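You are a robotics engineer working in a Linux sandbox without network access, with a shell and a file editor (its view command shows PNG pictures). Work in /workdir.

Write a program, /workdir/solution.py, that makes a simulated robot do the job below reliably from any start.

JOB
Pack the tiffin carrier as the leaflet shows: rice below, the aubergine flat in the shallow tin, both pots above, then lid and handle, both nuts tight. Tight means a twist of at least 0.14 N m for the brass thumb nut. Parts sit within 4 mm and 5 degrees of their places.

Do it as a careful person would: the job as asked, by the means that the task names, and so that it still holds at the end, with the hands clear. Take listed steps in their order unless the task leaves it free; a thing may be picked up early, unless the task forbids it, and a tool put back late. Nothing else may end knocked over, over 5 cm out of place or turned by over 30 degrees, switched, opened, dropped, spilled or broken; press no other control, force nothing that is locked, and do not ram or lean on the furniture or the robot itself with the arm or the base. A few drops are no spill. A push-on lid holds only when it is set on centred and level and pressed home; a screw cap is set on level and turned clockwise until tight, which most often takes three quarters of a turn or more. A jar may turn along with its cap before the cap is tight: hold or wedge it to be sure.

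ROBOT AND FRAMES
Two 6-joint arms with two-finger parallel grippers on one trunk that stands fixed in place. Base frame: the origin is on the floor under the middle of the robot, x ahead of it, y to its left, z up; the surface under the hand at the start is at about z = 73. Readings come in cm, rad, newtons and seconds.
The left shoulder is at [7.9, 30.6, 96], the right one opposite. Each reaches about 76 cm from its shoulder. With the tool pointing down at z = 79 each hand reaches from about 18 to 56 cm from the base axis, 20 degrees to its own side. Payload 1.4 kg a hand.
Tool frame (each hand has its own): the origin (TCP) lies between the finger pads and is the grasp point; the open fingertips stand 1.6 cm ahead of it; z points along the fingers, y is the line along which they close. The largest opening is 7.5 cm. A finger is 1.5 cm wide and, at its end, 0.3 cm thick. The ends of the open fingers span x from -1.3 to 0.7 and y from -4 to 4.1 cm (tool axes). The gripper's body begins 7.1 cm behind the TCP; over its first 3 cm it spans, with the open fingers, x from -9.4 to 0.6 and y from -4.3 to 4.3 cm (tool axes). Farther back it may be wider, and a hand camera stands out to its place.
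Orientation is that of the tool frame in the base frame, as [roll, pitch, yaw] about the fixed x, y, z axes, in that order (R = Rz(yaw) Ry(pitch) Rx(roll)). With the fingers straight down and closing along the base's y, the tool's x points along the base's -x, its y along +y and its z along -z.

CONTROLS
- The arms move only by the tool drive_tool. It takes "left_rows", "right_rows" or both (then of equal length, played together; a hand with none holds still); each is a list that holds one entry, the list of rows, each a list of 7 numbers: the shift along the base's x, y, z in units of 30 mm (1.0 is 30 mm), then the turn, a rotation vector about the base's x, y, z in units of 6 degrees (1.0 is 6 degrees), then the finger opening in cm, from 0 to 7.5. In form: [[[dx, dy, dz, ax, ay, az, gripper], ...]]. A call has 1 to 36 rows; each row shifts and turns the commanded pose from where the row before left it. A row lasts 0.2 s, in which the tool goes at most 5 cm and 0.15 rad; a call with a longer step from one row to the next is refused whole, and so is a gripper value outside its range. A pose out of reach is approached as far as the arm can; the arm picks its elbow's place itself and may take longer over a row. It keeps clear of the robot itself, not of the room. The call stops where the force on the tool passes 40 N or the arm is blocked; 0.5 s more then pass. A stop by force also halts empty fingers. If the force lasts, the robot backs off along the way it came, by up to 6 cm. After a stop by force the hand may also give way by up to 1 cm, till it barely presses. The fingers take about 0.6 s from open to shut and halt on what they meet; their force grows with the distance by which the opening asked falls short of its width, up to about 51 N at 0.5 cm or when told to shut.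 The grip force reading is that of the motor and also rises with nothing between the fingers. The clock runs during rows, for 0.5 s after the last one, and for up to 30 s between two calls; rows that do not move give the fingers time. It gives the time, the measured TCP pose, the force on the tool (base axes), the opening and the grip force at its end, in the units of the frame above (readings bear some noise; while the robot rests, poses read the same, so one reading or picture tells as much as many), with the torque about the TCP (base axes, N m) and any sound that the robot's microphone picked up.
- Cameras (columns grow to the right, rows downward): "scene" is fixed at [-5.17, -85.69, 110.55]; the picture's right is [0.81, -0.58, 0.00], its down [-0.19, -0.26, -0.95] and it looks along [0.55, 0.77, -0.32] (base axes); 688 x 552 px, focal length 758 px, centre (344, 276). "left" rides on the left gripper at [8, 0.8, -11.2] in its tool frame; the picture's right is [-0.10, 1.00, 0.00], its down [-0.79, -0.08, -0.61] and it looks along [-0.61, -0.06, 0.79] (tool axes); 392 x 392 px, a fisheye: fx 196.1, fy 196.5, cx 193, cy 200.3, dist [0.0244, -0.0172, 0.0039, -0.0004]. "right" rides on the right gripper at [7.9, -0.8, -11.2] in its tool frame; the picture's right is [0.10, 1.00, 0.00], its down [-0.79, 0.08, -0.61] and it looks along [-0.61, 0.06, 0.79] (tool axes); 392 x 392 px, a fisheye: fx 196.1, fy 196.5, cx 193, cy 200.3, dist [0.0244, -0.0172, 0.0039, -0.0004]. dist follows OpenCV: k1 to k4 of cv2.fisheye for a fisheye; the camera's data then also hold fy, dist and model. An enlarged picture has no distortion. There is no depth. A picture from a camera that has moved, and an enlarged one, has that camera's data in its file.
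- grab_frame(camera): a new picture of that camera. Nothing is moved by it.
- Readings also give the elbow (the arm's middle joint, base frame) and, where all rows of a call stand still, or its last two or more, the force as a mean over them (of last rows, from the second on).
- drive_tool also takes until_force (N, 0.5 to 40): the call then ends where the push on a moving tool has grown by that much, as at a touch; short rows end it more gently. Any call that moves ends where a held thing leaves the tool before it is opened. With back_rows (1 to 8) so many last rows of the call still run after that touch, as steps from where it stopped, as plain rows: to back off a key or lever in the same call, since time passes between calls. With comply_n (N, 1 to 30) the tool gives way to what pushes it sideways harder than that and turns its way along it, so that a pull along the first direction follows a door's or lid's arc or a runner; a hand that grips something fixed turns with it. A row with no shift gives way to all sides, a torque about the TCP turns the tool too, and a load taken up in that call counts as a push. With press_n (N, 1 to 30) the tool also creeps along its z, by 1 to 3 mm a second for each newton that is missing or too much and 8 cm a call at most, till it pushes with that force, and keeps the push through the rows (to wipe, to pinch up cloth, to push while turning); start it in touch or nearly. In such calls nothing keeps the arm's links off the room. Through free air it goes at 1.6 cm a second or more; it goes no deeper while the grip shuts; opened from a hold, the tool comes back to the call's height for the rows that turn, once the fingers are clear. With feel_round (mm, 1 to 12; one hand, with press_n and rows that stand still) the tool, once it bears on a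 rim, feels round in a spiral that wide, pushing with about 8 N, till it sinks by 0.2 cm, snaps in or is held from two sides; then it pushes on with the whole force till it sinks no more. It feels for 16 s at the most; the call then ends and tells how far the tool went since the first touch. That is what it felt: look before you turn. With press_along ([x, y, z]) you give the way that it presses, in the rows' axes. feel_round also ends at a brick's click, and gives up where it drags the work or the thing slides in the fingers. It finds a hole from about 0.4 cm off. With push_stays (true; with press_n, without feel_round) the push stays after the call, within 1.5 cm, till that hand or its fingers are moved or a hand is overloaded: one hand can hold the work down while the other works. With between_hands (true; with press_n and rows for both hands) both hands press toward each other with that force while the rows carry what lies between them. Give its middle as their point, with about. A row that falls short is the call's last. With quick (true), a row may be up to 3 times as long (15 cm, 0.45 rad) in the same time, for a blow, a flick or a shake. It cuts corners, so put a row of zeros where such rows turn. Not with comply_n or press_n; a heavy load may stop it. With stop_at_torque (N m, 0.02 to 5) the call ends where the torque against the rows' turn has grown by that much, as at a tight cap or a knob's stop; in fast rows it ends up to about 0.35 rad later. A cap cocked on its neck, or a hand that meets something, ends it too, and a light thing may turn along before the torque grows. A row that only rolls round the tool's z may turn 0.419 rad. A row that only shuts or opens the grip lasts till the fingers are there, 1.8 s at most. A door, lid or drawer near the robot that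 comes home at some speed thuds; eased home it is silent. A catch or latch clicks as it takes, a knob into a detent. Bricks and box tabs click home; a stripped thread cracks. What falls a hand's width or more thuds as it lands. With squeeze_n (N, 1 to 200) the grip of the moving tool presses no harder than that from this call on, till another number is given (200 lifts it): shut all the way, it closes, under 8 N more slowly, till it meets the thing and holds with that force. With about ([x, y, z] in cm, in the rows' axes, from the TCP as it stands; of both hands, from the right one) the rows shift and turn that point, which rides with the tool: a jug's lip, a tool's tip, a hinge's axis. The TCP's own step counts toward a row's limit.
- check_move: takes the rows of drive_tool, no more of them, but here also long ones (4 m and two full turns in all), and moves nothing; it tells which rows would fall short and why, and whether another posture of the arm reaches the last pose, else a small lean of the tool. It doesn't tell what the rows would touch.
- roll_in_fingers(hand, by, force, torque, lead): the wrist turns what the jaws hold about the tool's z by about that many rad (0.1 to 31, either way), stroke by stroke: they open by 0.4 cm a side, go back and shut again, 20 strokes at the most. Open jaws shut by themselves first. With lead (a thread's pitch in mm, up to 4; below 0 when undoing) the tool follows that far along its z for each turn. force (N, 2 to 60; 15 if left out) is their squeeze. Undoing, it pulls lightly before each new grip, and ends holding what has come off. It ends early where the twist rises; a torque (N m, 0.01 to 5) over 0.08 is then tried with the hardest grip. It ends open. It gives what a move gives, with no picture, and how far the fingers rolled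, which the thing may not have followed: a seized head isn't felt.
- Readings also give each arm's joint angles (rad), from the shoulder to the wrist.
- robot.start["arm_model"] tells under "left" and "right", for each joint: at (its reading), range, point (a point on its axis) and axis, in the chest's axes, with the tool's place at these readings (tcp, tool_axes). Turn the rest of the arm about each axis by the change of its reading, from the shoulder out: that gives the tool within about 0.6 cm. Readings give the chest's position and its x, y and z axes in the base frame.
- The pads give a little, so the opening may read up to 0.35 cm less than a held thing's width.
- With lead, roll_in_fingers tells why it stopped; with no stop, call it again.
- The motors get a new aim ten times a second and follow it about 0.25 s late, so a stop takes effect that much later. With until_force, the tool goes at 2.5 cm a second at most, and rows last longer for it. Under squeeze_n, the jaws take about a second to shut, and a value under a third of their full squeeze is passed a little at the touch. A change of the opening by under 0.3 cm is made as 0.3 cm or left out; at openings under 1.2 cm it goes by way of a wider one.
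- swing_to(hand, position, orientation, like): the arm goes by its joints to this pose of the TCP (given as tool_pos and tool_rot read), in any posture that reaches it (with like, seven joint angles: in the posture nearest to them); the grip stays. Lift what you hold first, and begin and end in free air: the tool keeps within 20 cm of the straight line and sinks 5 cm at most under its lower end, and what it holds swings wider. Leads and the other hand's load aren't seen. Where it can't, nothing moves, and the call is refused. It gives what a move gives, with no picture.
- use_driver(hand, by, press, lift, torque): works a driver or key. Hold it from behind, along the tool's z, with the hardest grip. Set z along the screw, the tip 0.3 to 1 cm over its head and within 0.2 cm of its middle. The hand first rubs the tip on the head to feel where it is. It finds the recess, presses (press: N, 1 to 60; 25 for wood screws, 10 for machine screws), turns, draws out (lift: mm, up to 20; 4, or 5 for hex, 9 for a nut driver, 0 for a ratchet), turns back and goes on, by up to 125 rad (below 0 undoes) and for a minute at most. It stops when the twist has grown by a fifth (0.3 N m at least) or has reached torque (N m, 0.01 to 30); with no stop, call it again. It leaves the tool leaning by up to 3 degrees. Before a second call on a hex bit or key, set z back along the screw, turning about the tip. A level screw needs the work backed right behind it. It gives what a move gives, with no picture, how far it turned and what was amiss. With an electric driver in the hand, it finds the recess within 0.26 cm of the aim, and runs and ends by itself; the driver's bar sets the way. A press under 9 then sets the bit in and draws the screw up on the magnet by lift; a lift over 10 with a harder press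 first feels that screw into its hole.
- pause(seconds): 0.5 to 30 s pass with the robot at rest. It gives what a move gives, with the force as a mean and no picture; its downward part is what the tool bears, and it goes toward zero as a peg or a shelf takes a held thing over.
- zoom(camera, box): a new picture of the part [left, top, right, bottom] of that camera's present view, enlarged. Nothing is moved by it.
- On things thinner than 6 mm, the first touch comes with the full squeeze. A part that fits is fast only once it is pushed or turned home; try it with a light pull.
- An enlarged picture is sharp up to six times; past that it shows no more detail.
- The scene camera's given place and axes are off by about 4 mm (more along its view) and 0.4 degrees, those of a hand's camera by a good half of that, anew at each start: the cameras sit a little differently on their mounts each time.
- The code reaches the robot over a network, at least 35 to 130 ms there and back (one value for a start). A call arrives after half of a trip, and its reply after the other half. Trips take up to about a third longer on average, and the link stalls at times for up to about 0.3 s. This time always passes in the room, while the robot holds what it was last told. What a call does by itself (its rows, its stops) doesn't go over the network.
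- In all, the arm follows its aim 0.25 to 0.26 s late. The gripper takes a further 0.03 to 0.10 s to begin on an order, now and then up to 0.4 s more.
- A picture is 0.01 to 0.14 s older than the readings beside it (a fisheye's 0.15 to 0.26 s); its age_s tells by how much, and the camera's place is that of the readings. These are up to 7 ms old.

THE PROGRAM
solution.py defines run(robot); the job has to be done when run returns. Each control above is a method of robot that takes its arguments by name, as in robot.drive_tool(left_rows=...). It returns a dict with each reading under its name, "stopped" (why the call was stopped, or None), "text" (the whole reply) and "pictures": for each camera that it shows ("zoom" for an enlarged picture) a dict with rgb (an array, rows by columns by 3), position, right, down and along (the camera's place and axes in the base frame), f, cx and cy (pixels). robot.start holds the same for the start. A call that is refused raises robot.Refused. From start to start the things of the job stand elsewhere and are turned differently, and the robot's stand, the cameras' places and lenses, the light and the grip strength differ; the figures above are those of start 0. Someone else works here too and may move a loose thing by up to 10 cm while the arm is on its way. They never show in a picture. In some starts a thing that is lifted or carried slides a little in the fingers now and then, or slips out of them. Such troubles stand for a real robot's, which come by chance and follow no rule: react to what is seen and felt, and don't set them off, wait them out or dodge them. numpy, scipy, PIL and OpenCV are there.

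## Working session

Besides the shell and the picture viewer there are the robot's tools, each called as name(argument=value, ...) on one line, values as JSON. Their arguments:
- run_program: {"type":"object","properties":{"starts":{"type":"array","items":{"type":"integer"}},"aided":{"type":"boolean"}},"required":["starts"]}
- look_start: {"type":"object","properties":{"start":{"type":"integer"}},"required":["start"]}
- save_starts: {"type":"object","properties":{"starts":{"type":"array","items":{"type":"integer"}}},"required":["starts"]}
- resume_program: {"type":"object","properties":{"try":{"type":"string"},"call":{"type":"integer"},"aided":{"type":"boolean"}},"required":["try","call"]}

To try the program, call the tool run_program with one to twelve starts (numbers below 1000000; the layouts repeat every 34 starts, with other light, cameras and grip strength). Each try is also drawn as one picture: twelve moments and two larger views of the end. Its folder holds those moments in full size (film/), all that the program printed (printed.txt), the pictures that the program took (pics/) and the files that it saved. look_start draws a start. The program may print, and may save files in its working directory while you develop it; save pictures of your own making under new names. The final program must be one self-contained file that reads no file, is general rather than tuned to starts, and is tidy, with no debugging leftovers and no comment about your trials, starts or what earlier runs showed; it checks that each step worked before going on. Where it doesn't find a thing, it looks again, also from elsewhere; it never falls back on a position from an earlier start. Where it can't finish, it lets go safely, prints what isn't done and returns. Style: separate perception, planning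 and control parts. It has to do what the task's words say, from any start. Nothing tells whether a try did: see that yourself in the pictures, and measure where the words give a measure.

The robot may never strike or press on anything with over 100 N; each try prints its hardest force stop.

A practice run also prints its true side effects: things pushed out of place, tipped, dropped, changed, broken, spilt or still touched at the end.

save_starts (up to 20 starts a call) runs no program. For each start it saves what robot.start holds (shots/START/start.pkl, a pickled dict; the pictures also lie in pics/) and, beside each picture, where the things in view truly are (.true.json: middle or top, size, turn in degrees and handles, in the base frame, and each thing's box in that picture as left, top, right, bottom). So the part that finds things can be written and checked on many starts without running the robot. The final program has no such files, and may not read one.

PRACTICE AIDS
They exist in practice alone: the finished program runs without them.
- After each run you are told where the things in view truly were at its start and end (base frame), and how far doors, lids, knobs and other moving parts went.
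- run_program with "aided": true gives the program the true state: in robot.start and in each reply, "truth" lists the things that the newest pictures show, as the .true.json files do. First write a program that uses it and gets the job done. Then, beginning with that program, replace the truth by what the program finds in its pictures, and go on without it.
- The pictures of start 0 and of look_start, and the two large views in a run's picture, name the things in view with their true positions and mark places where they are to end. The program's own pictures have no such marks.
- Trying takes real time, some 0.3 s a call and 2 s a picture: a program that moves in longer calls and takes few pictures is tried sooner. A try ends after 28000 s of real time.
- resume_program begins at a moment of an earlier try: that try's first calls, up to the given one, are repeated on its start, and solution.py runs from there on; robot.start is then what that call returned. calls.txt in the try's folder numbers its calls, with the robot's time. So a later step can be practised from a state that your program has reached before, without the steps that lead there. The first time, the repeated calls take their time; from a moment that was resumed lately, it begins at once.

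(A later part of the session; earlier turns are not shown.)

```bash
cd /workdir && cat src/60_job.py src/52_handling.py
```

```text
# =============================================================================
# The job
# =============================================================================

ATTEMPTS = 8
STROKES = 36
OVER_NUT = 2.0  # height at which the fingers pass clear of a nut
STROKE_SPEED, LAST_STEP = 0.25, 0.05  # rad a row
TIGHT, TORQUE_DOUBT = 0.14, 0.08  # N m


class Packer(Handler):
    """Goes through the leaflet's steps and checks each."""

    def __init__(self, robot):
        super().__init__(robot)
        self.loose = [self.estimate.add(name, shape) for name, shape, _ in LEAFLET]
        self.packed = []
        self.site = None
        self.facing = np.eye(4)  # the frame looks the same both ways round

    def persist(self, step, *arguments):
        """Repeats a step until it reports that it is done."""
        setback = None
        for _ in range(ATTEMPTS):
            try:
                if setback:
                    self.recover()
                if step(*arguments):
                    return
            except Setback as error:
                setback = error
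                print(f'Trying again: {setback}')
        raise Failure(setback or 'it took too many moves')

    def in_carrier(self, body):
        return inverse(self.carrier.pose) @ body.pose

    def set_up(self):
        """Brings the frame to where both hands can work above its rods, unless it is there."""
        self.search([self.carrier], self.carrier.centre)
        if self.site is not None and apart(self.site, self.carrier.pose) < 3:
            return
        site, in_way = self.planner.site(zip(self.loose, (goal for _, _, goal in LEAFLET[len(self.packed):])))
        self.planner.watch(site)
        if not np.allclose(abs(inverse(site) @ self.carrier.pose), np.eye(4), atol=0.01):
            for body in in_way:
                self.persist(self.clear_away, body, site)
            self.persist(self.move_frame, site)
        self.site = self.carrier.pose
        if not self.packed:
            self.facing = turned(0 if site[:3, 0] @ self.site[:3, 0] > 0 else np.pi)

    def clear_away(self, body, site):
        self.search([body], body.centre)
        self.shift(body, self.planner.parking(body, None, site))
        return True

    def move_frame(self, site):
        frame, planner = self.carrier, self.planner
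        self.search([frame], frame.centre)
        self.shift(frame, cheapest(planner.setting_down(hand, frame, [site], planner.pick_costs(hand, frame))[0]
                                   for hand in self.arms))
        return True

    def pack(self, shape, goal):
        """Puts a thing of some shape into its place, or brings it a move nearer to that."""
        bodies = [body for body in self.loose if body.shape is shape]
        for body in bodies:
            self.search([body], body.centre)
        self.set_up()
        for body in bodies:
            if tilt_of(body.pose) > TOPPLED:
                self.shift(body, self.planner.righting(body))
                return False
        goal = self.planner.roomiest(shape, self.facing @ goal)
        askew = [body for body in bodies if self.on_carrier(body)]
        plan = self.planner.reseating if askew else self.planner.packing
        moves = {body: cheapest(plan(hand, body, goal) for hand in self.arms) for body in askew or bodies}
        body = min(moves, key=lambda body: moves[body].cost)
        move = moves[body]
        parking = self.planner.parking(body, goal) if move.cost > DETOUR + 2 else NO_MOVE
        if min(move.cost, parking.cost) > BRUSH and tilt_of(body.pose) > 5 * DEG:
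            parking = cheapest([parking, self.planner.righting(body)])
        if parking.cost + DETOUR < move.cost:
            self.shift(body, parking)
            return False
        self.pick(body, move, 0.8 if askew else 2.5)
        self.insert(self.arms[move.hand], body, move.goal)
        if shape is NUT:
            self.estimate.put(body, goal.copy(), NUT.spread(0.02, 0.1, 0.1, 0), self.carrier)
        elif shape is BAR:
            self.estimate.hand_over(body, self.carrier)
        else:
            self.estimate.merge(body, self.carrier, levelled(self.in_carrier(body), goal[2, 3]))
        self.loose.remove(body)
        self.packed.append(body)
        return True

    def aim(self, body, goal, height):
        """The tool's pose with a held thing so high above its place, and the point of the tool that counts."""
        return (self.carrier.pose @ raised(goal, height) @ inverse(body.local),
                carry(body.local, np.mean(HOLES.get(body.shape, [TCP]), axis=0)))

    def line_up(self, arm, body, goal, height, tolerance):
        target, centre = self.aim(body, goal, height)
        arm.settle(target, tolerance, centre, ROD_X if body.shape.symmetry else 0)

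    def lower(self, arm, body, goal, height, speed):
        target, centre = self.aim(body, goal, height)
        arm.approach(target, speed, centre)

    def hover(self, arm, body, goal, entry):
        """Lines a held thing up just above the height at which it first meets the carrier."""
        for height, tolerance in ((1.2, 0.15), (0.5, 0.08)):
            self.line_up(arm, body, goal, entry + height, tolerance)
            if not (self.observe(arm, body) and self.carrier_seen):
                raise Setback(f'the {body.name} is not to be seen above the frame')
        self.line_up(arm, body, goal, entry + 0.3, 0.1 if body.shape is NUT else 0.05)

    def threaded(self, body):
        x, y, z = carry(self.in_carrier(body), HOLES[body.shape]).T
        return z.max() < ROD_HEIGHT - 0.55 and np.hypot(abs(x) - ROD_X, y).max() < 0.6

    def thread(self, arm, body, goal):
        """Gets a part's holes over the tips of the rods."""
        entry = ROD_HEIGHT - goal[2, 3] - HOLES[body.shape][0, 2]
        for _ in range(4):
            self.hover(arm, body, goal, entry)
            if body.shape is NUT:
                arm.press()
            else:
                self.lower(arm, body, goal, entry - 1.2, SLOW / 2)
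                self.estimate.loosen(body, body.shape.spread(0.15, 0.15, 3, 1))
            self.estimate.loosen(self.carrier, spread_of(0.15, 0.005, 0.02, 1))
            if self.observe(arm, body) and self.threaded(body):
                return
            if body.shape is NUT:
                arm.press(feel_round=5)
                self.estimate.loosen(self.carrier, spread_of(0.7, 0.005, 0.02, 5))
                if self.observe(arm, body) and self.threaded(body):
                    return
            arm.follow([raised(arm.hand.pose, 2.5)], SLOW)
            self.observe(arm, body)
        raise Setback(f'the {body.name} does not go over the rods')

    def insert(self, arm, body, goal):
        """Brings a held part into its place, lets go and checks how it sits."""
        rise = OVER_RODS - goal[2, 3]
        from_afar = apart(self.in_carrier(body), goal) > 1.5
        if from_afar:
            self.reach(arm, self.aim(body, goal, rise)[0])
        self.observe(arm, body)
        if not self.carrier_seen:
            raise Setback('the frame is not where it was')
        if from_afar:
            self.line_up(arm, body, goal, rise - 0.3, 0.3)
        if body.shape not in HOLES:
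            self.hover(arm, body, goal, self.carrier.shape.face[0, 2] - goal[2, 3])
        elif not self.threaded(body):
            self.thread(arm, body, goal)
        if self.in_carrier(body)[2, 3] > goal[2, 3] + 2:
            self.lower(arm, body, goal, 0.9, 1.5 * SLOW)
            self.observe(arm, body)
        if body.shape is not NUT:
            self.line_up(arm, body, goal, 0.5, 0.1)
            self.lower(arm, body, goal, -0.15, SLOW / 2)
        self.release(arm, body, max(rise, 3))
        self.estimate.loosen(self.carrier, spread_of(0.2, 0.005, 0.02, 1))
        self.estimate.loosen(body, body.shape.spread(0.2, 0.2, 2, 1))
        body.known = self.observe(arm, body)
        if not (body.known and self.sits(body, goal)):
            raise Setback(f'the {body.name} does not sit right')

    def sits(self, body, goal):
        place = self.in_carrier(body)
        if body.shape is NUT:
            return self.threaded(body)
        return (apart(place, goal) < (0.7 if body.shape is ROUND else 0.38)
                and -0.7 < place[2, 3] - goal[2, 3] < 0.35 and tilt_of(place) < (7 if body.shape is ROUND else 4) * DEG)

    def screw_down(self, nut):
        """Runs a nut down its rod, stroke by stroke, and tightens it."""
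        self.search([self.carrier], self.carrier.centre)
        move, grips = cheapest(self.planner.stroke(hand, nut) for hand in self.arms), GRIPS[NUT]
        if not np.isfinite(move.cost):
            raise Setback('the nut is out of reach')
        arm, idling, home, tight = self.arms[move.hand], [0.08], False, False
        arm.grip(grips.narrow)
        self.reach(arm, raised(nut.pose @ move.grip, 2.5))
        self.check_nut(arm, nut)
        for _ in range(STROKES):
            self.pinch_nut(arm, nut, move.grip, 200 if home else grips.squeeze)
            start, stroke = heading(arm.hand, arm.hand.pose), arm.turning(nut.pose, move.goal, STROKE_SPEED)
            if home:
                free, tight = False, self.tighten(arm, nut, move.goal, np.median(idling))
            else:
                free = not arm.swivel(stroke, stop_at_torque=0.12)
                idling += [arm.torque] * free
            home, angle = not (home or free), start - heading(arm.hand, arm.hand.pose)
            nut.local[2, 3] = max(nut.local[2, 3] - PITCH * angle / (2 * np.pi), ROD_HEIGHT - NUT_HOME)
            if not self.holds(arm, nut):
                raise Setback('the fingers slid off the nut')
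            arm.grip(grips.narrow)
            # Low down, the open fingers would catch the handle on their way back.
            arm.follow([raised(arm.hand.pose, OVER_NUT)], CAREFUL, rest=3 * tight)
            self.estimate.loosen(self.carrier, spread_of(0.2, 0.005, 0.02, 1.5) * (1 if free else 9))
            self.estimate.loosen(nut, NUT.spread(0, 0.3 if tight else 0.03, 0, 0))
            if tight:
                break
            arm.swivel(-stroke[::-1] if free else arm.turning(arm.hand.pose @ inverse(move.grip), -angle, STROKE_SPEED))
            fits = arm.eye.look()
            if not all(body in fits and fits[body].good for body in (nut, self.carrier)):
                self.check_nut(arm, nut)
        self.check_nut(arm, nut)
        if not tight or nut.local[2, 3] > ROD_HEIGHT - NUT_HOME + 0.35:
            raise Setback('the nut is not tight')
        return True

    def check_nut(self, arm, nut):
        if not (self.observe(arm, nut) and self.carrier_seen):
            self.carrier_seen = False
            raise Setback('the nut is not where it was')

    def pinch_nut(self, arm, nut, grip, squeeze):
        for height, tolerance in ((OVER_NUT, 0.3), (0, 0.15)):
            if arm.settle(raised(nut.pose @ grip, height), tolerance, carry(inverse(grip), EZ), 0, 4) > 0.5:
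                raise Setback('the fingers did not get round the nut')
        arm.grip(0.0, squeeze)
        if not self.holds(arm, nut):
            raise Setback('the fingers missed the nut')

    def tighten(self, arm, nut, angle, idling):
        """Turns a nut on in small steps; tells whether it resisted enough before it took the carrier along."""
        yaw, torques = yaw_of(self.carrier.pose), [0.0]
        for _ in range(min(int(angle / LAST_STEP), 16)):
            if arm.swivel(arm.turning(nut.pose, LAST_STEP, LAST_STEP)):
                break
            torques.append(arm.torque - idling)
            if min(torques[-2:]) > TIGHT and np.mean(torques[-2:]) > TIGHT + TORQUE_DOUBT:
                return True
            if len(torques) % 4 == 0:
                self.estimate.loosen(self.carrier, spread_of(0.5, 0.005, 0.02, 4))
                arm.eye.look()
                if wrap(yaw - yaw_of(self.carrier.pose)) > 5 * DEG:
                    return np.mean(torques[-2:]) > TIGHT
        return False

    def stand_clear(self):
        for arm in self.arms.values():
            self.rest(arm)
        return True

    def give_up(self):
        """Sets down what is held, as far as that can be done, and takes the hands away."""
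        with contextlib.suppress(Failure):
            self.persist(lambda: self.recover() or self.stand_clear())


def run(robot):
    packer = Packer(robot)
    to_do = [name for name, _, _ in LEAFLET]
    try:
        packer.persist(packer.get_bearings)
        packer.search([packer.carrier, *packer.loose])
        for _, shape, goal in LEAFLET:
            packer.persist(packer.pack, shape, goal)
            if shape is NUT:
                packer.persist(packer.screw_down, packer.packed[-1])
            to_do.pop(0)
        packer.persist(packer.stand_clear)
        print('The carrier is packed, and both nuts are tight.')
    except Failure as failure:
        packer.give_up()
        print(f'Gave up ({failure}). Not done: {", ".join(to_do) or "taking the hands away"}.')
# =============================================================================
# Control: finding, picking up and setting down
# =============================================================================

SEARCH_SPOTS = [(0, 27), (0, -27), (0, 0), (-14, 42), (14, 42), (-14, -42), (14, -42),
                (-14, 14), (-14, -14), (14, 14), (14, -14)]  # in the board's frame


class Handler:
    """The two arms at work on the things of the estimate."""

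    def __init__(self, robot):
        self.estimate = Estimate()
        arms = [Arm(robot, self.estimate, side) for side in SIDES]
        self.arms = {arm.hand: arm for arm in arms}
        self.carrier = self.estimate.add('frame', FRAME)
        self.carrier_seen = True
        self.planner = Planner(self.estimate, self.carrier)

    def other(self, arm):
        return next(other for other in self.arms.values() if other is not arm)

    def nearest(self, point):
        return min(self.arms.values(), key=lambda arm: np.linalg.norm(arm.hand.linkage.base - point))

    def travel(self, arm, target):
        path = self.planner.route(arm.hand, target)
        if path is None:
            raise Setback('there is no clear way')
        arm.follow(path, CAREFUL if self.estimate.load(arm.hand) else FAST, rest=3)

    def rest(self, arm):
        distance, angle = gap(arm.hand.pose, self.planner.rests[arm.hand])
        if distance > 3 or angle > 0.15:
            self.travel(arm, self.planner.rests[arm.hand])
            arm.grip(OPEN)
            self.look(arm)

    def reach(self, arm, target):
        """Brings one hand to a pose, with the other one out of the way."""
        self.rest(self.other(arm))
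        self.travel(arm, target)

    def on_carrier(self, body):
        return body is not self.carrier and apart(body.pose, self.carrier.pose) < (9 if body.pose[2, 3] > 80 else 5)

    def lies_about(self, body):
        return body.parent is None and body.shape not in FIXED and not (body.loaded or self.on_carrier(body))

    def look(self, arm):
        """Follows all that a hand sees; what has gone from its place is sought in the same picture."""
        fits = arm.eye.look()
        self.seek(arm, [body for body, fit in fits.items()
                        if fit.share > 0.8 and not fit.good and self.lies_about(body)])
        return fits

    @staticmethod
    def seek(arm, bodies):
        """Searches a hand's last picture for some things. Gives those not found, which keep their places."""
        for body in bodies:
            body.known = False
        if bodies:
            arm.eye.discover()
        unseen = [body for body in bodies if not body.known]
        for body in unseen:
            body.known = True
        return unseen

    def get_bearings(self):
        """Each hand looks at the whole board, which tells it how its readings err."""
        for arm in self.arms.values():
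            start = arm.hand.pose
            arm.follow([raised(start, 100 - start[2, 3]), self.planner.rests[arm.hand]], FAST)
        for arm in self.arms.values():
            sign = SIDES[arm.side]
            for target in (hand_pose((32, 10 * sign, 100), 0, 0.15), hand_pose((40, 16 * sign, 99), -1.3 * sign, 0.1),
                           self.planner.rests[arm.hand]):
                self.travel(arm, target)
                arm.eye.look()
                arm.eye.calibrate()
                if not self.estimate.board.known:
                    arm.eye.find_board()
                else:
                    arm.eye.find_platter()
        if not self.estimate.board.known:
            raise Setback('the board was not found')
        return True

    def search(self, bodies, near=None):
        """Looks round, from one place after another, until some things are found."""
        targets = carry(self.estimate.board.pose, np.pad(SEARCH_SPOTS, ((0, 0), (0, 1)), constant_values=2))
        if near is not None:
            near = np.r_[near[:2], self.estimate.floor([near]) + 1]
            targets = sorted([near, *targets], key=lambda target: np.linalg.norm(target - near))
        for rank in range(3):
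            for target in targets:
                if not all(body.known for body in bodies):
                    self.look_out(target, rank)
            lost = {body.name for body in bodies if not body.known}
            if not lost:
                return
            if rank == 0:  # one thing may have been taken for another
                bodies = [*bodies, *filter(self.lies_about, self.estimate.things)]
                for body in bodies:
                    body.known = False
        raise Failure(f'not found: {", ".join(lost)}')

    def look_out(self, target, rank):
        """Searches round a point from the best place for that, or from one further down the list."""
        arm = self.nearest(target)
        for lookout in self.planner.lookouts(arm.hand, target)[rank:rank + 1]:
            with contextlib.suppress(Setback):
                self.reach(arm, lookout)
                arm.grip(OPEN)
                self.look(arm)
                arm.eye.discover()

    def confirm(self, arm, body):
        """Measures a loose thing afresh from close by."""
        self.estimate.loosen(body, body.shape.spread(0.3, 0.03, 0.2, 2, body.pose))
        overview = self.look(arm).get(body)
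        if overview and overview.share < 0.3:
            return
        if not arm.eye.examine(body).good and not (overview and overview.good):
            body.known = False
            raise Setback(f'the {body.name} is not where it was')

    def pick(self, body, move, lift=2.5):
        if not np.isfinite(move.cost):
            body.known = False  # it may have been misjudged
            raise Setback(f'no grip suits the {body.name}')
        arm, grip, grips = self.arms[move.hand], move.grip, GRIPS[body.kind]
        expected = body.pose @ grip
        body.failed_grips.append((arm.hand, expected))  # until it has held
        arm.grip(self.planner.opening(arm.hand, body, expected))
        self.reach(arm, backed(expected, APPROACH))
        for height in (APPROACH, grips.depth + 0.8):
            arm.settle(backed(body.pose @ grip, height), 0.5)
            self.confirm(arm, body)
            distance, angle = gap(expected, body.pose @ grip)
            if distance > 1.5 or angle > 0.2:
                body.failed_grips.pop()
                raise Setback(f'the {body.name} has moved')
        arm.settle(backed(body.pose @ grip, grips.depth + 0.5), 0.15)
        arm.approach(body.pose @ grip, SLOW)
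        body.touched = True
        blocked = arm.miss(body.pose @ grip, TCP)[0][2] < -1.0
        if blocked or all(arm.settle(body.pose @ grip, tolerance, tries=2) > 0.35 for tolerance in (0.08, 0.25)):
            raise Setback(f'the fingers did not get round the {body.name}')
        arm.grip(0.0, grips.squeeze)
        if not self.holds(arm, body):
            raise Setback(f'the fingers missed the {body.name}')
        body.failed_grips.pop()
        self.estimate.hand_over(body, arm.hand)
        self.estimate.loosen(body, body.shape.spread(0.15, 0.1, 1 if body.shape is NUT else 3, 3))
        arm.follow([backed(arm.hand.pose, lift)], SLOW)

    @staticmethod
    def holds(arm, body):
        width = GRIPS[body.kind].width
        return max(width - 0.55, 0.12) < arm.hand.opening < width + 0.45

    def observe(self, arm, body):
        """Measures a thing against the carrier with both hands' cameras; tells whether they saw it."""
        carrier, loose = self.carrier, body.parent is not self.carrier
        self.estimate.loosen(body, loose * body.shape.spread(0.06, 0.06, 0.3 if body.shape is NUT else 0.7, 0.7))
        self.estimate.loosen(carrier, spread_of(0.08, 0.005, 0.02, 0.4))
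        near = body is not carrier and apart(body.pose, carrier.pose) < 12
        fits, seen = [fit for other, fit in arm.eye.look().items() if other is carrier], False
        for eye, margin in [(arm.eye, 2.0), (self.other(arm).eye, 3.0)][:1 + near]:
            view = eye.close_up(body.centre, body.shape.extent + margin)
            fits += [eye.track(view, part) for part in self.estimate.things
                     if carrier in (part, part.parent) and part is not body]
            seen |= eye.track(view, body, DOUBTS if loose and not seen else ()).good
        self.carrier_seen = not near or any(fit.good and fit.at_rods > 0.25 for fit in fits)
        return seen

    def release(self, arm, body, rise):
        """Lets go of a thing that stands, lifts the hand clear and looks at the result."""
        self.estimate.hand_over(body, None)
        arm.grip(self.planner.opening(arm.hand, body, arm.hand.pose))
        arm.follow(backed(arm.hand.pose, np.linspace(0, rise, 6)), CAREFUL, rest=3)

    def set_down(self, arm, body, spot):
        """Stands a held thing on the board."""
        self.reach(arm, raised(spot, 2.0) @ inverse(body.local))
        self.observe(arm, body)
        arm.settle(raised(spot, 0.8) @ inverse(body.local), 0.25, body.local[:3, 3])
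        arm.approach(raised(spot, -0.2) @ inverse(body.local), SLOW / 2, body.local[:3, 3])
        self.release(arm, body, APPROACH)
        if tilt_of(spot) > 5 * DEG:
            body.known = False
        else:
            self.estimate.put(body, levelled(body.pose, spot[2, 3]), body.shape.spread(0.5, 0.02, 0.05, 3))
            self.confirm(arm, body)

    def shift(self, body, move):
        """Takes a loose thing to another spot on the board."""
        self.pick(body, move)
        self.set_down(self.arms[move.hand], body, move.goal)

    def unload(self, arm, body):
        """Stands a held thing on the board, unless it has slipped out or is caught on the rods."""
        if not self.holds(arm, body):
            self.estimate.hand_over(body, None)
            body.known = False
            return
        self.observe(arm, body)
        at_rods = body.shape in HOLES and self.on_carrier(body)
        try:
            self.set_down(arm, body, self.planner.refuge(arm.hand, body))
        except Stopped:
            if not (at_rods and body.parent and self.holds(arm, body)):
                raise
            self.release(arm, body, 3)
            body.known = self.carrier.known = False

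    def recover(self):
        """After a setback: checks on the frame, sets down what is still held and frees the fingers."""
        carrier, lost = self.carrier, not self.carrier_seen
        jostled = carrier.loaded and any(apart(hand.pose, carrier.pose) < 10 for hand in self.arms)
        for arm in self.arms.values():
            if (lost or jostled) and not self.estimate.load(arm.hand):
                arm.eye.snap()
                lost &= bool(self.seek(arm, [carrier]))
        for arm in self.arms.values():
            if body := self.estimate.load(arm.hand):
                self.unload(arm, body)
            if arm.opening == 0:
                arm.grip(min(arm.hand.opening + 1.4, OPEN))
                arm.follow([backed(arm.hand.pose, 3)], SLOW)
        carrier.known &= not lost
        self.carrier_seen = True
```

```bash
cd /workdir && cat src/50_arm.py src/44_plan.py
```

```text
# =============================================================================
# Control: one arm
# =============================================================================

FAST, CAREFUL, SLOW = 3.2, 2.2, 0.7  # cm a row
TURN_LENGTH = 25.0  # cm of travel that take as long as a turn of one rad
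WRIST_SLACK = 1.4 * DEG
STILL, TCP = np.zeros(6), np.zeros(3)


class Failure(Exception):
    """The job cannot be finished."""


class Setback(Failure):
    """A step did not work out, but may at another attempt."""


class Stopped(Setback):
    """A move was cut short."""


class Arm:
    """Drives one hand through true poses."""

    def __init__(self, robot, estimate, side):
        self.robot, self.estimate, self.side = robot, estimate, side
        self.hand = estimate.add_hand(side, Linkage(robot.start['arm_model'][side], robot.start['chest position']))
        self.opening, self.torque = OPEN, 0.0
        self.note(robot.start)
        self.eye = Eye(robot, estimate, self.hand)

    def note(self, reply):
        self.hand.opening = reply[f'{self.side}_grip_width']
        self.torque = reply[f'{self.side}_wrist_torque'][2]
        turn = Rotation.from_euler('xyz', reply[f'{self.side}_tool_rot']).as_matrix()
        self.estimate.hand_moved(self.hand, pose(reply[f'{self.side}_tool_pos'], turn))

    def play(self, steps, **options):
        """Sends steps, each a shift and a rotation vector; tells why they were stopped, if they were."""
        rows = [np.r_[step[:3] / 3, step[3:] / (6 * DEG), self.opening].round(5).tolist() for step in steps]
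        for first in range(0, len(rows), 36):
            try:
                reply = self.robot.drive_tool(**{f'{self.side}_rows': [rows[first:first + 36]]}, **options)
            except self.robot.Refused as refusal:
                return str(refusal)
            self.note(reply)
            if reply['stopped'] or 'out of reach' in reply['text']:
                return reply['stopped']
        return None

    def steps_along(self, path, speed):
        """Steps from the present reading through some true poses, gentle at both ends."""
        path = [self.hand.pose, *path]
        ways = np.cumsum([0] + [1e-6 + max(np.multiply(gap(*pair), (1, TURN_LENGTH))) for pair in zip(path, path[1:])])
        count = int(ways[-1] / speed) + (2 if ways[-1] > speed else 1)
        paces = np.minimum(np.arange(count) + 1, count - np.arange(count)).clip(max=2)
        places = np.interp(np.cumsum(paces) / paces.sum() * ways[-1], ways, np.arange(len(path)) - 1e-9)
        readings = [self.hand.reading] + [
            self.hand.reading_for(between(*path[int(place):int(place) + 2], place % 1)) for place in places]
        return [np.r_[(new - old)[:3, 3], rotvec(new[:3, :3] @ old[:3, :3].T)]
                for old, new in zip(readings, readings[1:])]

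    def follow(self, path, speed, rest=2):
        if stopped := self.play(self.steps_along(path, speed) + [STILL] * rest):
            raise Stopped(stopped)
        distance, angle = gap(self.hand.pose, path[-1])
        if distance > 3 or angle > 0.25:
            raise Stopped('the arm fell short')

    def nudge(self, centre, shift, yaw):
        """Shifts a point of the tool by the three large joints, since those of the wrist stick."""
        reading = self.hand.reading
        _, axes, points = self.hand.linkage.solve(reading)
        angles = np.zeros(6)
        angles[:3] = np.linalg.solve(np.cross(axes, carry(reading, centre) - points)[:3].T, shift)
        angles[5] = (angles[0] - yaw) * (abs(yaw) > 0.25 * DEG)
        step = np.r_[angles @ np.cross(axes, reading[:3, 3] - points), angles @ axes]
        if stopped := self.play([step, STILL, STILL]):
            raise Stopped(stopped)

    def miss(self, target, centre):
        """The shift of a point of the tool and the turn that are still to be made."""
        return (carry(target, centre) - carry(self.hand.pose, centre),
                rotvec(target[:3, :3] @ self.hand.pose[:3, :3].T))

    def approach(self, target, speed, centre=TCP):
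        """Goes straight to a pose, but leaves out a turn that is too small for the wrist."""
        shift, turn = self.miss(target, centre)
        self.follow([target if np.linalg.norm(turn) > WRIST_SLACK else pose(shift) @ self.hand.pose], speed)

    def settle(self, target, tolerance, centre=TCP, reach=1.0, tries=6):
        """Brings the soft arm to a pose, as judged within some reach of a point of the tool.

        Tells how far off it stays.
        """
        for left in range(tries, -1, -1):
            shift, turn = self.miss(target, centre)
            off = np.linalg.norm(np.r_[shift * (1, 1, 0.5), reach * turn[2]])
            crooked = np.linalg.norm(turn) > WRIST_SLACK and left > tries - 3
            if not left or off < tolerance and not crooked:
                return off
            if crooked or off > 0.5 or shift[2] < -0.4:
                self.approach(target, SLOW if off < 1 else CAREFUL, centre)
            else:
                self.nudge(centre, shift, turn[2] * (reach * abs(turn[2]) > tolerance / 2))

    def turning(self, axis, angle, speed):
        """Steps that turn the hand clockwise about the z axis of a frame."""
        path = [axis @ turned(-part) @ inverse(axis) @ self.hand.pose for part in np.linspace(0, angle, 24)]
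        return np.array(self.steps_along(path, speed * TURN_LENGTH))

    def swivel(self, steps, **options):
        return self.play([*steps, STILL, STILL], quick=bool(abs(steps[:, 3:]).max() > 0.14), **options)

    def press(self, **options):
        """Presses what is held lightly down."""
        down = -self.hand.reading[:3, :3] @ self.hand.pose[2, :3]
        self.play([STILL] * 12, press_n=4.5, press_along=down.tolist(), **options)

    def grip(self, opening, squeeze=200):
        if opening != self.opening:
            self.opening = opening
            self.play([STILL] * 2, squeeze_n=squeeze)


# =============================================================================
# Planning: who takes a thing how, where it goes, and by which way
# =============================================================================

APPROACH = 4.5  # height from which a hand comes down on a loose thing
OVER_RODS = ROD_HEIGHT + 1.2
DETOUR = 4.0  # cost of setting a thing down on the way
STROKE = 7  # steps of 15 degrees through which a hand turns a nut
ON_BOARD = ((*-BOARD_HALF, BOARD_HEIGHT), BOARD_HALF)  # corners in the board's frame
BESIDE_BOARD = ((-18, -54, 0), (18, -39.5))

Move = namedtuple('Move', 'cost hand grip goal')
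NO_MOVE = Move(np.inf, None, None, None)


def cheapest(moves):
    return min(moves, key=lambda move: move.cost, default=NO_MOVE)


def with_stroke(costs):
    """For each upright grip on a nut, the worst cost on a clockwise stroke from there."""
    worst = np.max([np.roll(costs, step, -2) for step in range(STROKE + 1)], axis=0)
    worst[..., 1:] = np.inf
    return worst


def shunning(hand, body, tools):
    """A cost for each of some grips that is like one that has failed."""
    return sum(3.0 * (abs(tools - failed)[..., :3, :3].max((-2, -1)) < 0.35) * (apart(tools, failed) < 3)
               for by, failed in body.failed_grips if by is hand)


def heading(hand, tool):
    """A hand's yaw, counted without the jump at half a turn."""
    out = hand.linkage.solve(tool)[0][0]
    return out + wrap(np.arctan2(-tool[0, 1], tool[1, 1]) - out)


def leg(hand, start, end):
    """Poses along a straight line."""
    swing = heading(hand, end) - heading(hand, start)
    unswung = pose(end[:3, 3], rot(-EZ * swing) @ end[:3, :3])
    distance, angle = gap(start, unswung)
    path = []
    for share in np.linspace(0, 1, 2 + int(max(distance / 1.5, (abs(swing) + angle) / 0.12))):
        step = between(start, unswung, share)
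        path.append(pose(step[:3, 3], rot(EZ * swing * share) @ step[:3, :3]))


def drawn_in(hand, tool):
    """A pose, brought toward the shoulder if that puts it in easy reach."""
    inward = unit((hand.linkage.base - tool[:3, 3]) * (1, 1, 0))
    options = np.array([pose(inward * way) @ tool for way in (0, 2, 4, -3, 7, -6, 10, 14, 18)])
    return options[np.minimum(hand.room(options), 0.1).argmax()]


def elbow_room(shape, spots, others):
    """Seen from above, how far a shape at each of some spots is from some other placed shapes."""
    def cells(points):
        return np.round((points[..., :2] + (0, 90)) / CELL).astype(np.int32).clip(0, 599)

    free = np.ones((600, 600), np.uint8)
    for other, place in others:
        cv2.fillConvexPoly(free, cv2.convexHull(cells(carry(place, other.skin()))), 0)
    room = CELL * cv2.distanceTransform(free, cv2.DIST_L2, 5).clip(max=99)
    points = np.vstack([np.unique((shape.skin() * (2, 2, 0)).round(), axis=0) / 2, shape.face, shape.middle])
    under = cells(np.swapaxes(spots @ np.c_[points, np.ones(len(points))].T, 1, 2))
    return room[under[..., 1], under[..., 0]].min(1)


class Planner:
    """Weighs reach and clearance on what the estimate holds; it moves nothing."""

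    def __init__(self, estimate, carrier):
        self.estimate, self.carrier = estimate, carrier
        self.rests = {hand: hand_pose((27, 30 * SIDES[hand.side], 100)) for hand in estimate.hands}

    def obstacles(self, hand=None, without=()):
        """What a hand has to keep clear of while the other one rests."""
        found = [(body.shape, body.pose) for body in self.estimate.things
                 if body not in without and body.parent not in self.rests]
        found += [(hand_shape(OPEN), rest) for other, rest in self.rests.items() if hand not in (other, None)]
        if self.estimate.board.known:
            found.append((FURNITURE, self.estimate.board.pose))
        return found + [(STAND, np.eye(4))] + [(SHOULDER, pose(each.linkage.base)) for each in self.rests]

    def pick_costs(self, hand, body, place=None, without=()):
        """The cost of each grip on a thing where it is, or would be."""
        place, grips = body.pose if place is None else place, GRIPS[body.kind]
        tools = place @ grips.poses
        cameras = (backed(tools[..., None, :, :], (2.2, APPROACH)) @ hand.mount)[..., :3, 3]
        blind = sum(STAND.hides(place[:3, 3] - EX * reach, cameras.reshape(-1, 3), 0.5)
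                    for reach in np.linspace(0, min(body.shape.radius, 3), 3)).reshape(cameras.shape[:3]).mean(-1)
        obstacles = self.obstacles(hand, [body, *without]) + [(body.shape, place)]
        return (descent_costs(hand, tools, APPROACH, grips.narrow, obstacles) + grips.costs + blind
                + 4 * tools[..., 2, 1] ** 2 + shunning(hand, body, tools))

    def packing(self, hand, body, goal, place=None):
        """A hand's best way to take a thing straight to its place in the carrier."""
        grips = GRIPS[body.kind]
        costs = descent_costs(hand, self.carrier.pose @ goal @ grips.poses, OVER_RODS - goal[2, 3],
                              grips.narrow, self.obstacles(hand, [body]))
        return self.paired(hand, grips, self.pick_costs(hand, body, place), costs, goal)

    def reseating(self, hand, body, goal):
        """A hand's best way to put right, without turning it, a thing that sits badly in the carrier."""
        grips, yaw = GRIPS[body.kind], yaw_of(levelled(inverse(self.carrier.pose @ goal) @ body.pose))
        goal = goal @ turned(np.pi * round(yaw / np.pi) if body.shape.symmetry else yaw)
        costs = grips.costs + shunning(hand, body, body.pose @ grips.poses) + sum(
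            descent_costs(hand, place @ grips.poses, OVER_RODS - goal[2, 3], grips.narrow, self.obstacles(hand, [body]))
            for place in (body.pose, self.carrier.pose @ goal))
        return Move(costs.min(), hand, grips.poses.reshape(-1, 4, 4)[costs.argmin()], goal)

    def stroke(self, hand, nut):
        """A hand's best stroke on a nut; the move's grip is where it begins, its goal the angle."""
        grips, obstacles = GRIPS[NUT], self.obstacles(hand, [nut])
        pinches = grips.poses[:, 0] @ pose(0.2 * EX)  # keeps the fingers' backs off the handle
        tools = raised(nut.pose, ROD_HEIGHT - NUT_HOME - nut.local[2, 3]) @ pinches
        shut, opened = (descent_costs(hand, tools, 2.5, opening, obstacles) for opening in (grips.width, grips.wide))
        worst = np.maximum.accumulate([np.roll(shut, step) for step in range(14)])[1:]
        ends = np.maximum(opened, [np.roll(opened, step) for step in range(1, 14)])
        angles = np.arange(1, 14) * 15 * DEG
        total = worst + ends + 12 / angles[:, None]
        length, first = np.unravel_index(total.argmin(), total.shape)
        return Move(total.min(), hand, pinches[first], angles[length])

    def opening(self, hand, body, tool):
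        """The opening that leaves the fingers as clear of a thing as of what stands round it."""
        grips, obstacles = GRIPS[body.kind], self.obstacles(hand, [body])

        def gaps(opening):
            centres, radii = arm_balls(hand, backed(tool, (0, 1.5, 3)), opening)
            return np.min([clearance(centres[..., None, :], radii[:, None], *other) for other in obstacles], axis=0)

        shut = gaps(grips.width) - 0.1
        return next((opening for opening in np.arange(grips.wide, grips.narrow, -0.1)
                     if (gaps(opening) > shut.clip(max=0.4 * (opening - grips.width))).all()), grips.narrow)

    def roomiest(self, shape, goal):
        """The place near the leaflet's where a thing keeps best clear of a tin's wall and of what it holds."""
        if shape not in (ROUND, DAL_POT, CHUTNEY_POT):
            return goal
        shifts = strip(*[np.linspace(-0.6, 0.6, 31)] * 2, 0)
        room = self.carrier.shape.distance(carry(goal, ring(shape.radius, 1.0, 48)) + shifts[:, None]).min(1)
        enough = TIN_BORE - shape.radius - apart(goal, np.eye(4))
        return pose(shifts[(room.clip(max=enough) - 0.05 * np.linalg.norm(shifts, axis=1)).argmax()]) @ goal

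    @staticmethod
    def paired(hand, grips, taking, leaving, goal):
        """The grip that suits both ends; the thing may arrive turned by its symmetry."""
        total = taking.min(0) + leaving.min(0)
        kind = total.argmin()
        first, last = (grips.poses[costs[:, kind].argmin(), kind] for costs in (taking, leaving))
        return Move(total[kind], hand, first, goal @ last @ inverse(first))

    def spots(self, shape, step, areas):
        """Poses in which a shape stands wholly on one of some level areas."""
        found = []
        for (low, high), turn in itertools.product(areas, range(6 if shape.symmetry else 1)):
            half = carry(turned(turn * np.pi / 6), shape.face).max(0) + 1.0
            xs, ys = (np.arange(low[k] + half[k], high[k] - half[k], step) for k in (0, 1))
            found += [upright(x, y, low[2], turn * np.pi / 6) for x in xs for y in ys]
        return self.estimate.board.pose @ np.array(found)

    def setting_down(self, hand, body, spots, taking):
        grips, obstacles = GRIPS[body.kind], self.obstacles(hand, [body])
        return [self.paired(hand, grips, taking,
                            descent_costs(hand, spot @ grips.poses, APPROACH, grips.narrow, obstacles), spot)
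                for spot in spots]

    def parking_spots(self, body, kept_free=None):
        """Some free spots on the board, in easy reach first."""
        spots = self.spots(body.shape, 1.5, [ON_BOARD, BESIDE_BOARD])
        low = [(other.shape, other.pose) for other in self.estimate.things if other not in (body, self.estimate.board)]
        tall = [(FRAME, self.carrier.pose if kept_free is None else kept_free)] if body is not self.carrier else []
        room = np.minimum(elbow_room(body.shape, spots, low), elbow_room(body.shape, spots, tall) - 1.5)
        far = np.sort([apart(spots, pose(hand.linkage.base)) for hand in self.estimate.hands], axis=0)
        costs = (tightness(room, 0.8, 4.0) + (far[0] - 38).clip(0) / 3 + (far[1] - 40).clip(0, 15) / 4
                 + (24 + body.shape.radius - spots[:, 0, 3]).clip(0) / 3)
        chosen = []
        for _ in range(14 if body.shape.symmetry else 7):
            if np.isfinite(costs.min()):
                chosen.append(spots[costs.argmin()])
                costs[(apart(spots, chosen[-1]) < 7) & (abs(spots[:, :3, 0] @ chosen[-1][:3, 0]) > 0.8)] = np.inf
        return chosen

    def parking(self, body, goal, kept_free=None):
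        """The best way to set a thing down where it can be packed from; the cost is that of both moves."""
        spots, moves = self.parking_spots(body, kept_free), []
        for hand in self.estimate.hands:
            taking = self.pick_costs(hand, body)
            if np.isfinite(taking.min()):
                moves += self.setting_down(hand, body, spots, taking)
        best = NO_MOVE
        for move in sorted(moves, key=lambda move: move.cost):
            if move.cost + 1.5 < best.cost:
                onward = min(self.packing(hand, body, goal, move.goal).cost if kept_free is None
                             else self.pick_costs(hand, body, move.goal).min() for hand in self.estimate.hands)
                best = cheapest([best, move._replace(cost=move.cost + onward)])
        return best

    def righting(self, body):
        """The best way to set down a thing that cannot be stood level in one move.

        It is left at a slant from which it rights itself, or else where there is room to tip it further.
        """
        tilt, moves = tilt_of(body.pose), []
        spots = [spot @ turned(yaw) for spot in self.parking_spots(body) for yaw in np.arange(12) * np.pi / 6]
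        slants = (tilt - np.radians([73, 60, 0])).clip(0) if tilt > TOPPLED else (12 * DEG, 24 * DEG)
        for (extra, slant), hand in itertools.product(zip((0, 3 * DETOUR, 6 * DETOUR), slants), self.estimate.hands):
            tipped, taking = pose(rotation=rot(EX * slant)), self.pick_costs(hand, body)
            tipped = raised(tipped, -carry(tipped, body.shape.skin())[:, 2].min())
            if spots and taking.min() + extra < cheapest(moves).cost:
                moves += self.setting_down(hand, body, spots @ tipped, taking + extra)
        return cheapest(moves)

    def refuge(self, hand, body):
        """Where a hand can set down what it holds, as it holds it."""
        turns = np.array([turned(yaw) for yaw in np.arange(12) * np.pi / 6])
        spots = (np.array(self.parking_spots(body))[:, None] @ turns).reshape(-1, 4, 4)
        costs = descent_costs(hand, spots @ inverse(body.local), APPROACH, GRIPS[body.kind].narrow, self.obstacles(hand))
        return spots[costs.argmin()]

    def site_costs(self, sites, body, goal, stack):
        """For each site of the frame: the cost of packing a part, and how much the frame is in its way."""
        grips, frame, rise = GRIPS[body.kind], self.carrier.pose, OVER_RODS - goal[2, 3]
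        packing, taken = np.full(len(sites), 50.0), []
        for hand in self.estimate.hands:
            taking = self.pick_costs(hand, body, without=[self.carrier])
            leaving = clearance_costs(hand, frame @ goal @ grips.poses, 0, grips.narrow, [(stack, frame)])
            usable = leaving + grips.costs < 4
            leaving = np.where(usable, leaving, np.inf) + np.zeros((len(sites), 1, 1))
            leaving[:, usable] += [reach_costs(hand, raised(site @ goal, rise) @ grips.poses[usable]) for site in sites]
            leaving = (with_stroke(leaving) if body.shape is NUT else leaving).min(1)
            packing = np.minimum(packing, (leaving + np.minimum(taking.min(0), grips.costs + DETOUR + 1)).min(1))
            taken += [(cost, hand, grip) for cost, grip in zip(taking.ravel(), grips.poses.reshape(-1, 4, 4))]
        taken.sort(key=lambda option: option[0])
        hindrance = np.full(len(sites), np.inf if np.isfinite(taken[0][0]) else 0.0)
        for cost, hand, grip in taken[:12]:
            centres, radii = arm_balls(hand, body.pose @ grip, grips.narrow)
            centres = (centres - sites[:, None, :3, 3]) @ sites[:, :3, :3]
            if np.isfinite(cost):
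                hindrance = np.minimum(hindrance, cost - taken[0][0] - 0.5
                                       + tightness(clearance(centres, radii + 0.7, PACKED, np.eye(4)), 0.1, 1.0))
        return packing, hindrance + tightness(elbow_room(FRAME, sites, [(body.shape, body.pose)]), 1.4, 2.0)

    def site(self, parts):
        """Where and which way round the frame is best packed, and what is in the way there."""
        spots = self.spots(FRAME, 2.5, [ON_BOARD])
        spots = spots[(spots[:, 0, 3] > 30) & (spots[:, 0, 3] < 45) & (abs(spots[:, 1, 3]) < 15)]
        sites = np.array([spot @ turned(yaw) for spot in (self.carrier.pose, *spots) for yaw in (0, np.pi)])
        stack, in_way = self.carrier.shape, {}
        costs = (np.arange(len(sites)) > 1) * (DETOUR if stack is FRAME else 6 * DETOUR)
        for body, goal in parts:
            packing, hindrance = self.site_costs(sites, body, goal, stack)
            costs += packing + hindrance.clip(max=DETOUR + 1)
            in_way[body] = hindrance > DETOUR + 1
            stack = stack.joined(body.shape, goal)
        choice = costs.argmin()
        return sites[choice], [body for body in in_way if in_way[body][choice] and choice > 1]

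    def route(self, hand, end):
        """The shortest clear way to a pose: up, across and down."""
        start, load, obstacles = hand.pose, self.estimate.load(hand), self.obstacles(hand)
        skin = carry(load.local, load.shape.skin()) if load else np.zeros((0, 3))

        def gaps(path):
            centres, radii = arm_balls(hand, path, hand.opening)
            centres = np.hstack([centres, skin @ np.swapaxes(path[:, :3, :3], 1, 2) + path[:, None, :3, 3]])
            return np.array([clearance(centres, np.pad(radii, (0, len(skin))), *other) for other in obstacles])

        at_ends = gaps(np.array([start, end])).T[..., None].clip(max=0.5) - 0.2
        least_room = min(0.03, hand.room(start) - 0.02, hand.room(end) - 0.02)

        def risk(path):
            # Near its ends, a way need not be much clearer than they are.
            wanted = np.minimum(*(clear + 0.3 * apart(path, place) + 2 * abs(path - place)[:, :3, :3].max((1, 2))
                                  for clear, place in zip(at_ends, (start, end)))).clip(max=1.6)
            return 60 * (wanted - gaps(path)).max().clip(0) + 2000 * (least_room - hand.room(path)).max().clip(0)

        def length(path):
            return np.linalg.norm(np.diff(path[:, :3, 3], axis=0), axis=1).sum()

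        def climbs(place):
            legs = [leg(hand, place, drawn_in(hand, backed(place, rise)) if rise else place)
                    for rise in (0, 2.5, 5, 8, 12, 16, 21) if place[2, 3] + rise < 104 or not rise]
            return [(length(path) + risk(path), path) for path in legs]

        options = []
        for (up_cost, up), (down_cost, down) in itertools.product(climbs(start), climbs(end)):
            across = leg(hand, up[-1], down[-1])
            side = unit(np.cross(EZ, (down[-1] - up[-1])[:3, 3]))
            inward = unit((hand.linkage.base - across[len(across) // 2, :3, 3]) * (1, 1, 0))
            for bend in (0 * side, 7 * side, -7 * side, 6 * inward, 13 * inward, -6 * inward):
                bent = across.copy()
                bent[:, :3, 3] += np.outer(np.sin(np.linspace(0, np.pi, len(bent))), bend)
                options.append((up_cost + down_cost + length(bent), up, bent, down[::-1]))
        best_cost, best = np.inf, None
        for cost, up, across, down in sorted(options, key=lambda option: option[0]):
            if cost < best_cost and (total := cost + risk(across)) < best_cost:
                best_cost, best = total, np.vstack([up, across, down])
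        return best if best_cost < length(best) + 80 else None

    def lookouts(self, hand, target):
        """Poses high over the table from which a hand's camera sees a point, the best first."""
        tools = np.array([hand_pose((x, y * SIDES[hand.side], 99.5), yaw * DEG, lean * DEG)
                          for x in range(22, 53, 6) for y in range(4, 50, 6)
                          for yaw in range(-90, 91, 30) for lean in (-15, 0, 15, 32)])
        cameras = tools @ hand.mount
        seen = (np.linalg.inv(tools) @ np.r_[target, 1])[:, :3]
        sight = seen - hand.mount[:3, 3]
        costs = (tightness(hand.room(tools), 0.12, 0.1) + ((np.linalg.norm(sight, axis=1) - 34) / 8) ** 2
                 + 8 * (1 - unit(sight) @ unit(EZ - 0.25 * EX))
                 + 5 * hand_shape(OPEN).hides(hand.mount[:3, 3], seen, 1.5)
                 + 5 * STAND.hides(target, cameras[:, :3, 3], 1.5))
        order = np.argsort(costs)[:150]
        tools, costs = tools[order], costs[order]
        costs += 10 * clearance_costs(hand, tools, 0, OPEN, self.obstacles(hand))
        found = []
        for _ in range(3):
            if np.isfinite(costs.min()):
                found.append(tools[costs.argmin()])
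                costs[apart(tools @ hand.mount, found[-1] @ hand.mount) < 14] = np.inf
        return found

    def watch(self, site):
        """Lets each resting hand look at the tops of the rods from the side."""
        for hand in self.rests:
            spots = np.array([(x, y * SIDES[hand.side], 99.5) for x in range(26, 56, 3) for y in range(16, 46, 3)])
            tools = np.array([hand_pose(spot, np.arctan2(*(site[:3, 3] - spot)[1::-1]), lean * DEG)
                              for spot in spots for lean in (35, 45, 55)])
            sight = unit((np.linalg.inv(tools) @ site @ (0, 0, ROD_HEIGHT + 2, 1))[:, :3] - hand.mount[:3, 3])
            costs = (tightness(hand.room(tools), 0.12, 0.1) + ((apart(tools, site) - 30) / 3) ** 2
                     + 10 * (-0.4 - sight[:, 0]).clip(0))
            self.rests[hand] = tools[costs.argmin()]
```

```bash
cd /workdir && cat probes/tip.py && cat tools/build.sh && cat tools/dry.py | head -120
```

```text
def _tip(robot):
    s = Packer(robot); s.persist(s.get_bearings); s.search([s.carrier, *s.loose]); s.set_up()
    b = next(x for x in s.loose if x.shape is BAR); pl = s.planner
    def tip(a):
        s.search([b], b.centre); L('PROBE tip', a)
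        t = pose(rotation=rot(EX * a * DEG)); t = raised(t, -carry(t, BAR.skin())[:, 2].min())
        sp = np.array([x @ turned(y) for x in pl.parking_spots(b)[D.start % 5::3] for y in (0, np.pi)])
        s.shift(b, cheapest(m for h in s.arms for m in pl.setting_down(h, b, sp @ t, pl.pick_costs(h, b))))
        return True
    def right():
        s.search([b], b.centre)
        if tilt_of(b.pose) < TOPPLED: L('PROBE upright'); return True
        s.shift(b, pl.righting(b))
    s.persist(tip, 50); s.persist(right)
PROBES = {'all': _tip}
#!/bin/bash
# build.sh final | build.sh WATCHDOG_SECONDS [probe.py]
cd /workdir; cat src/[0-8]*.py > solution.py
if [ "$1" != final ]; then cat src/90_dev.py >> solution.py; echo "WATCHDOG = $1" >> solution.py; [ -n "$2" ] && cat $2 >> solution.py; fi
python3 -c "import solution" && wc -l solution.py; date
# logic/planner dry run with ideal perception and an ideal arm
from lib import *
from summ import things
import signal
V=os.environ.get('V')
class Mock:
    class Refused(Exception):pass
    def __init__(s,n):
        s.start=pickle.load(open(f'/workdir/shots/{n}/start.pkl','rb'));s.r=dict(s.start);s.r.pop('pictures');s.t=0;s.p=0;s.c=0
    def drive_tool(s,**k):
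        s.c+=1;s.t+=.6
        for side in SIDES:
            if side+'_rows' in k:
                T=read_pose(s.r,side);rows=k[side+'_rows'][0];s.t+=.2*len(rows);assert len(rows)<=36
                for r in rows:
                    q=3 if k.get('quick') else 1
                    assert np.linalg.norm(r[:3])*3<5*q and np.linalg.norm(r[3:6])*6*DEG<(.419 if abs(unit(r[3:6])@T[:3,2])>.999 else .15*q) and 0<=r[6]<=7.5,r
                    T[:3,3]+=np.array(r[:3])*3;T[:3,:3]=rot(np.radians(r[3:6])*6)@T[:3,:3]
                s.r=dict(s.r);s.r[side+'_tool_pos']=T[:3,3];s.r[side+'_tool_rot']=Rotation.from_matrix(T[:3,:3]).as_euler('xyz');s.r[side+'_grip_width']=max(r[6],s.w);s.r['stopped']=None
                if k.get('press_n'):s.r[side+'_tool_pos']=T[:3,3]-1.2*EZ;s.k=0
                if k.get('stop_at_torque'):s.k+=1;s.r['stopped']='torque' if s.k>12 else None
                s.r[side+'_wrist_torque']=[0,0,.4*(s.k>12)]
        return s.r
    w=k=0
    def roll_in_fingers(s,**k): return dict(s.r,text='tight',stopped=None)
    def pause(s,**k): return s.r
class F: at_rods=1; good=True;share=1;quality=.8;painted=1;merit=1.3;surprise=0;convincing=True
def look(e): m.p+=1;return {b:F for b in e.estimate.things}
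def cu(e,*a): m.p+=1
def fb(e):
    pl=[t for t in TR if 'platter' in t['name']][0]['centre'];e.estimate.put(e.estimate.board,upright(pl[0]+3.5,pl[1]-34.2,73),spread_of(0,0,0,0))
def disc_(e,*a):
    for b in e.estimate.missing:
        t=next((t for t in TR if shape_of(t['name']) is b.shape),None)
        if b.touched: p=levelled(b.pose,e.estimate.floor([b.centre])[0])
        elif t is None:
            print('unseen',b.name,end=' ');p=PK.planner.parking_spots(b)[-1]
        else:
            TR.remove(t);p=true_pose(t)
            if t['tilt']:
                d=carry(inverse(e.estimate.board.pose),t['centre'])[:2]/BOARD_HALF;k=abs(d).argmax();ax=np.eye(3)[k]*np.sign(d[k])*np.sin(t['tilt']*DEG)+EZ*np.cos(t['tilt']*DEG)
                p=pose(t['centre']-ax*b.shape.height/2,tipping(ax))
        e.estimate.put(b,p,spread_of(0,0,0,0))
Eye.look=look;Eye.close_up=cu;Eye.track=lambda *a:F;Eye.calibrate=lambda e:0;Eye.find_board=fb;Eye.find_platter=lambda e:0;Eye.discover=disc_
_pack=Packer.pack
def pack(s,sh,g):
    b=[b for b in s.loose if b.shape is sh][0]
    if os.environ.get('FALL') and sh is BAR and not hasattr(b,'fell'):
        sp=s.planner.parking_spots(b);b.touched=b.fell=True;b.local=sp[n%len(sp)]@turned(np.pi*(n%2))@FALLEN_BAR;print('FALL',b.centre.round(),round(s.planner.righting(b).cost,1),end=' ')
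    return _pack(s,sh,g)
Packer.pack=pack
def wrapm(c,n,f):
    o=getattr(c,n)
    def g(*a,**k):
        t=time.process_time();r=o(*a,**k);TM[n]=TM.get(n,0)+time.process_time()-t;f(r,*a);return r
    setattr(c,n,g)
def init(r,s,rb):
    global PK;PK=s
wrapm(Packer,'__init__',init)
wrapm(Planner,'site',lambda r,s,*a:print('site',None if r[0] is None else (*r[0][:2,3].round().astype(int).tolist(),round(yaw_of(r[0])/DEG)),[b.name for b in r[1]],end=' '))
def rt(r,s,h,e):
    if r is None and not os.environ.get('GO'):print('NOWAY',h.side,[(p[:3,3].round(1),round(heading(h,p)/DEG),round(np.arcsin(-p[2,0])/DEG),h.linkage.solve(p)[0].round(2),h.room(p).round(2)) for p in (h.pose,e)]);pickle.dump((s,h,e),open('/tmp/noway.pkl','wb')) if 0 else 0;raise SystemExit
wrapm(Planner,'route',rt);wrapm(Planner,'lookouts',lambda *a:0);wrapm(Planner,'parking',lambda *a:0)
CO={}
def sb(s,msg):
    Exception.__init__(s,msg)
    if 'no grip' in msg:
        b=next(b for b in PK.loose if b.name in msg);g=LEAFLET[len(PK.packed)][2];pl=PK.planner;gr=GRIPS[b.kind]
        print('NOGRIP',b.name,b.pose[:3,3],b.pose[:3,2],[(h.side,pl.pick_costs(h,b).min(0)[:11].round(1),descent_costs(h,PK.carrier.pose@g@gr.poses,OVER_RODS-g[2,3],gr.narrow,pl.obstacles(h,[b])).min(0)[:11].round(1)) for h in PK.arms]);raise SystemExit
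if not os.environ.get('GO'):Setback.__init__=sb
if V:wrapm(Planner,'watch',lambda r,s,*a:print([(t[:2,3].tolist(),round(heading(h,t)/DEG),round(np.arcsin(-t[2,0])/DEG),h.room(t).round(2).item()) for h,t in s.rests.items()]))
wrapm(Planner,'packing',lambda r,*a:CO.__setitem__(r.grip.tobytes()+r.hand.side.encode(),r.cost))
def pk(r,s,b,mv,*a):
    arm,g=s.arms[mv.hand],mv.grip
    print(f"{b.name[:4]}:{arm.side[0]}{round(np.arcsin(-g[2,0])/DEG):d}/{CO.get(g.tobytes()+arm.side.encode(),0):.1f}",end=' ');CO.clear()
_pk0=Handler.pick
def pick(s,b,*a): m.w=GRIPS[b.kind].width;return _pk0(s,b,*a)
Handler.pick=pick;wrapm(Handler,'pick',pk);wrapm(Handler,'set_down',lambda r,s,a,b,p:print('>',end=' '))
IM=[]
wrapm(Planner,'stroke',lambda r,p,h,n:print(f'S{r.goal/DEG:.0f}/{r.cost:.0f}',end=' ') if np.isfinite(r.cost) else 0)
def px(p):return np.c_[200-3.3*p[:,1],260-3.3*p[:,0]].astype('i4')
def dr(sh,p,c):cv2.polylines(IM[-1],[cv2.convexHull(px(carry(p,sh.skin())))],True,c,1,cv2.LINE_AA)
def ds(r,s,*a):
    IM.append(np.full((260,400,3),255,'u1'));cv2.putText(IM[-1],str(n),(5,20),0,.7,(0,0,0))
    for b in s.estimate.things:dr(b.shape,b.pose,(0,0,0))
    for h in s.estimate.hands:cv2.circle(IM[-1],px(h.linkage.base[None])[0].tolist(),int(3.3*45),(200,200,200))
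    if r[0] is not None:dr(FRAME,r[0],(0,0,255))
wrapm(Planner,'site',ds);wrapm(Handler,'set_down',lambda r,s,a,b,p:dr(b.shape,p,(255,0,0)) if b.shape is not FRAME else 0)
if os.environ.get('DEV'):
    exec(open('/workdir/src/90_dev.py').read());WATCHDOG=999
    if os.environ['DEV']!='1':exec(open('/workdir/'+os.environ['DEV']).read())
for n in map(int,sys.argv[1:]):
    os.makedirs(f'/tmp/dry/start{n}',exist_ok=True);os.chdir(f'/tmp/dry/start{n}')
    signal.alarm(400);TM={};TR=things(n);m=Mock(n);print(n,end=' ')
    try:run(m)
    except SystemExit:pass
    print(f'| {m.t:.0f}s {m.c}c {m.p}p',{k:round(v) for k,v in TM.items()} if V else '',flush=True)
if IM:mont(IM,'/workdir/pics/m.jpg',4)
```

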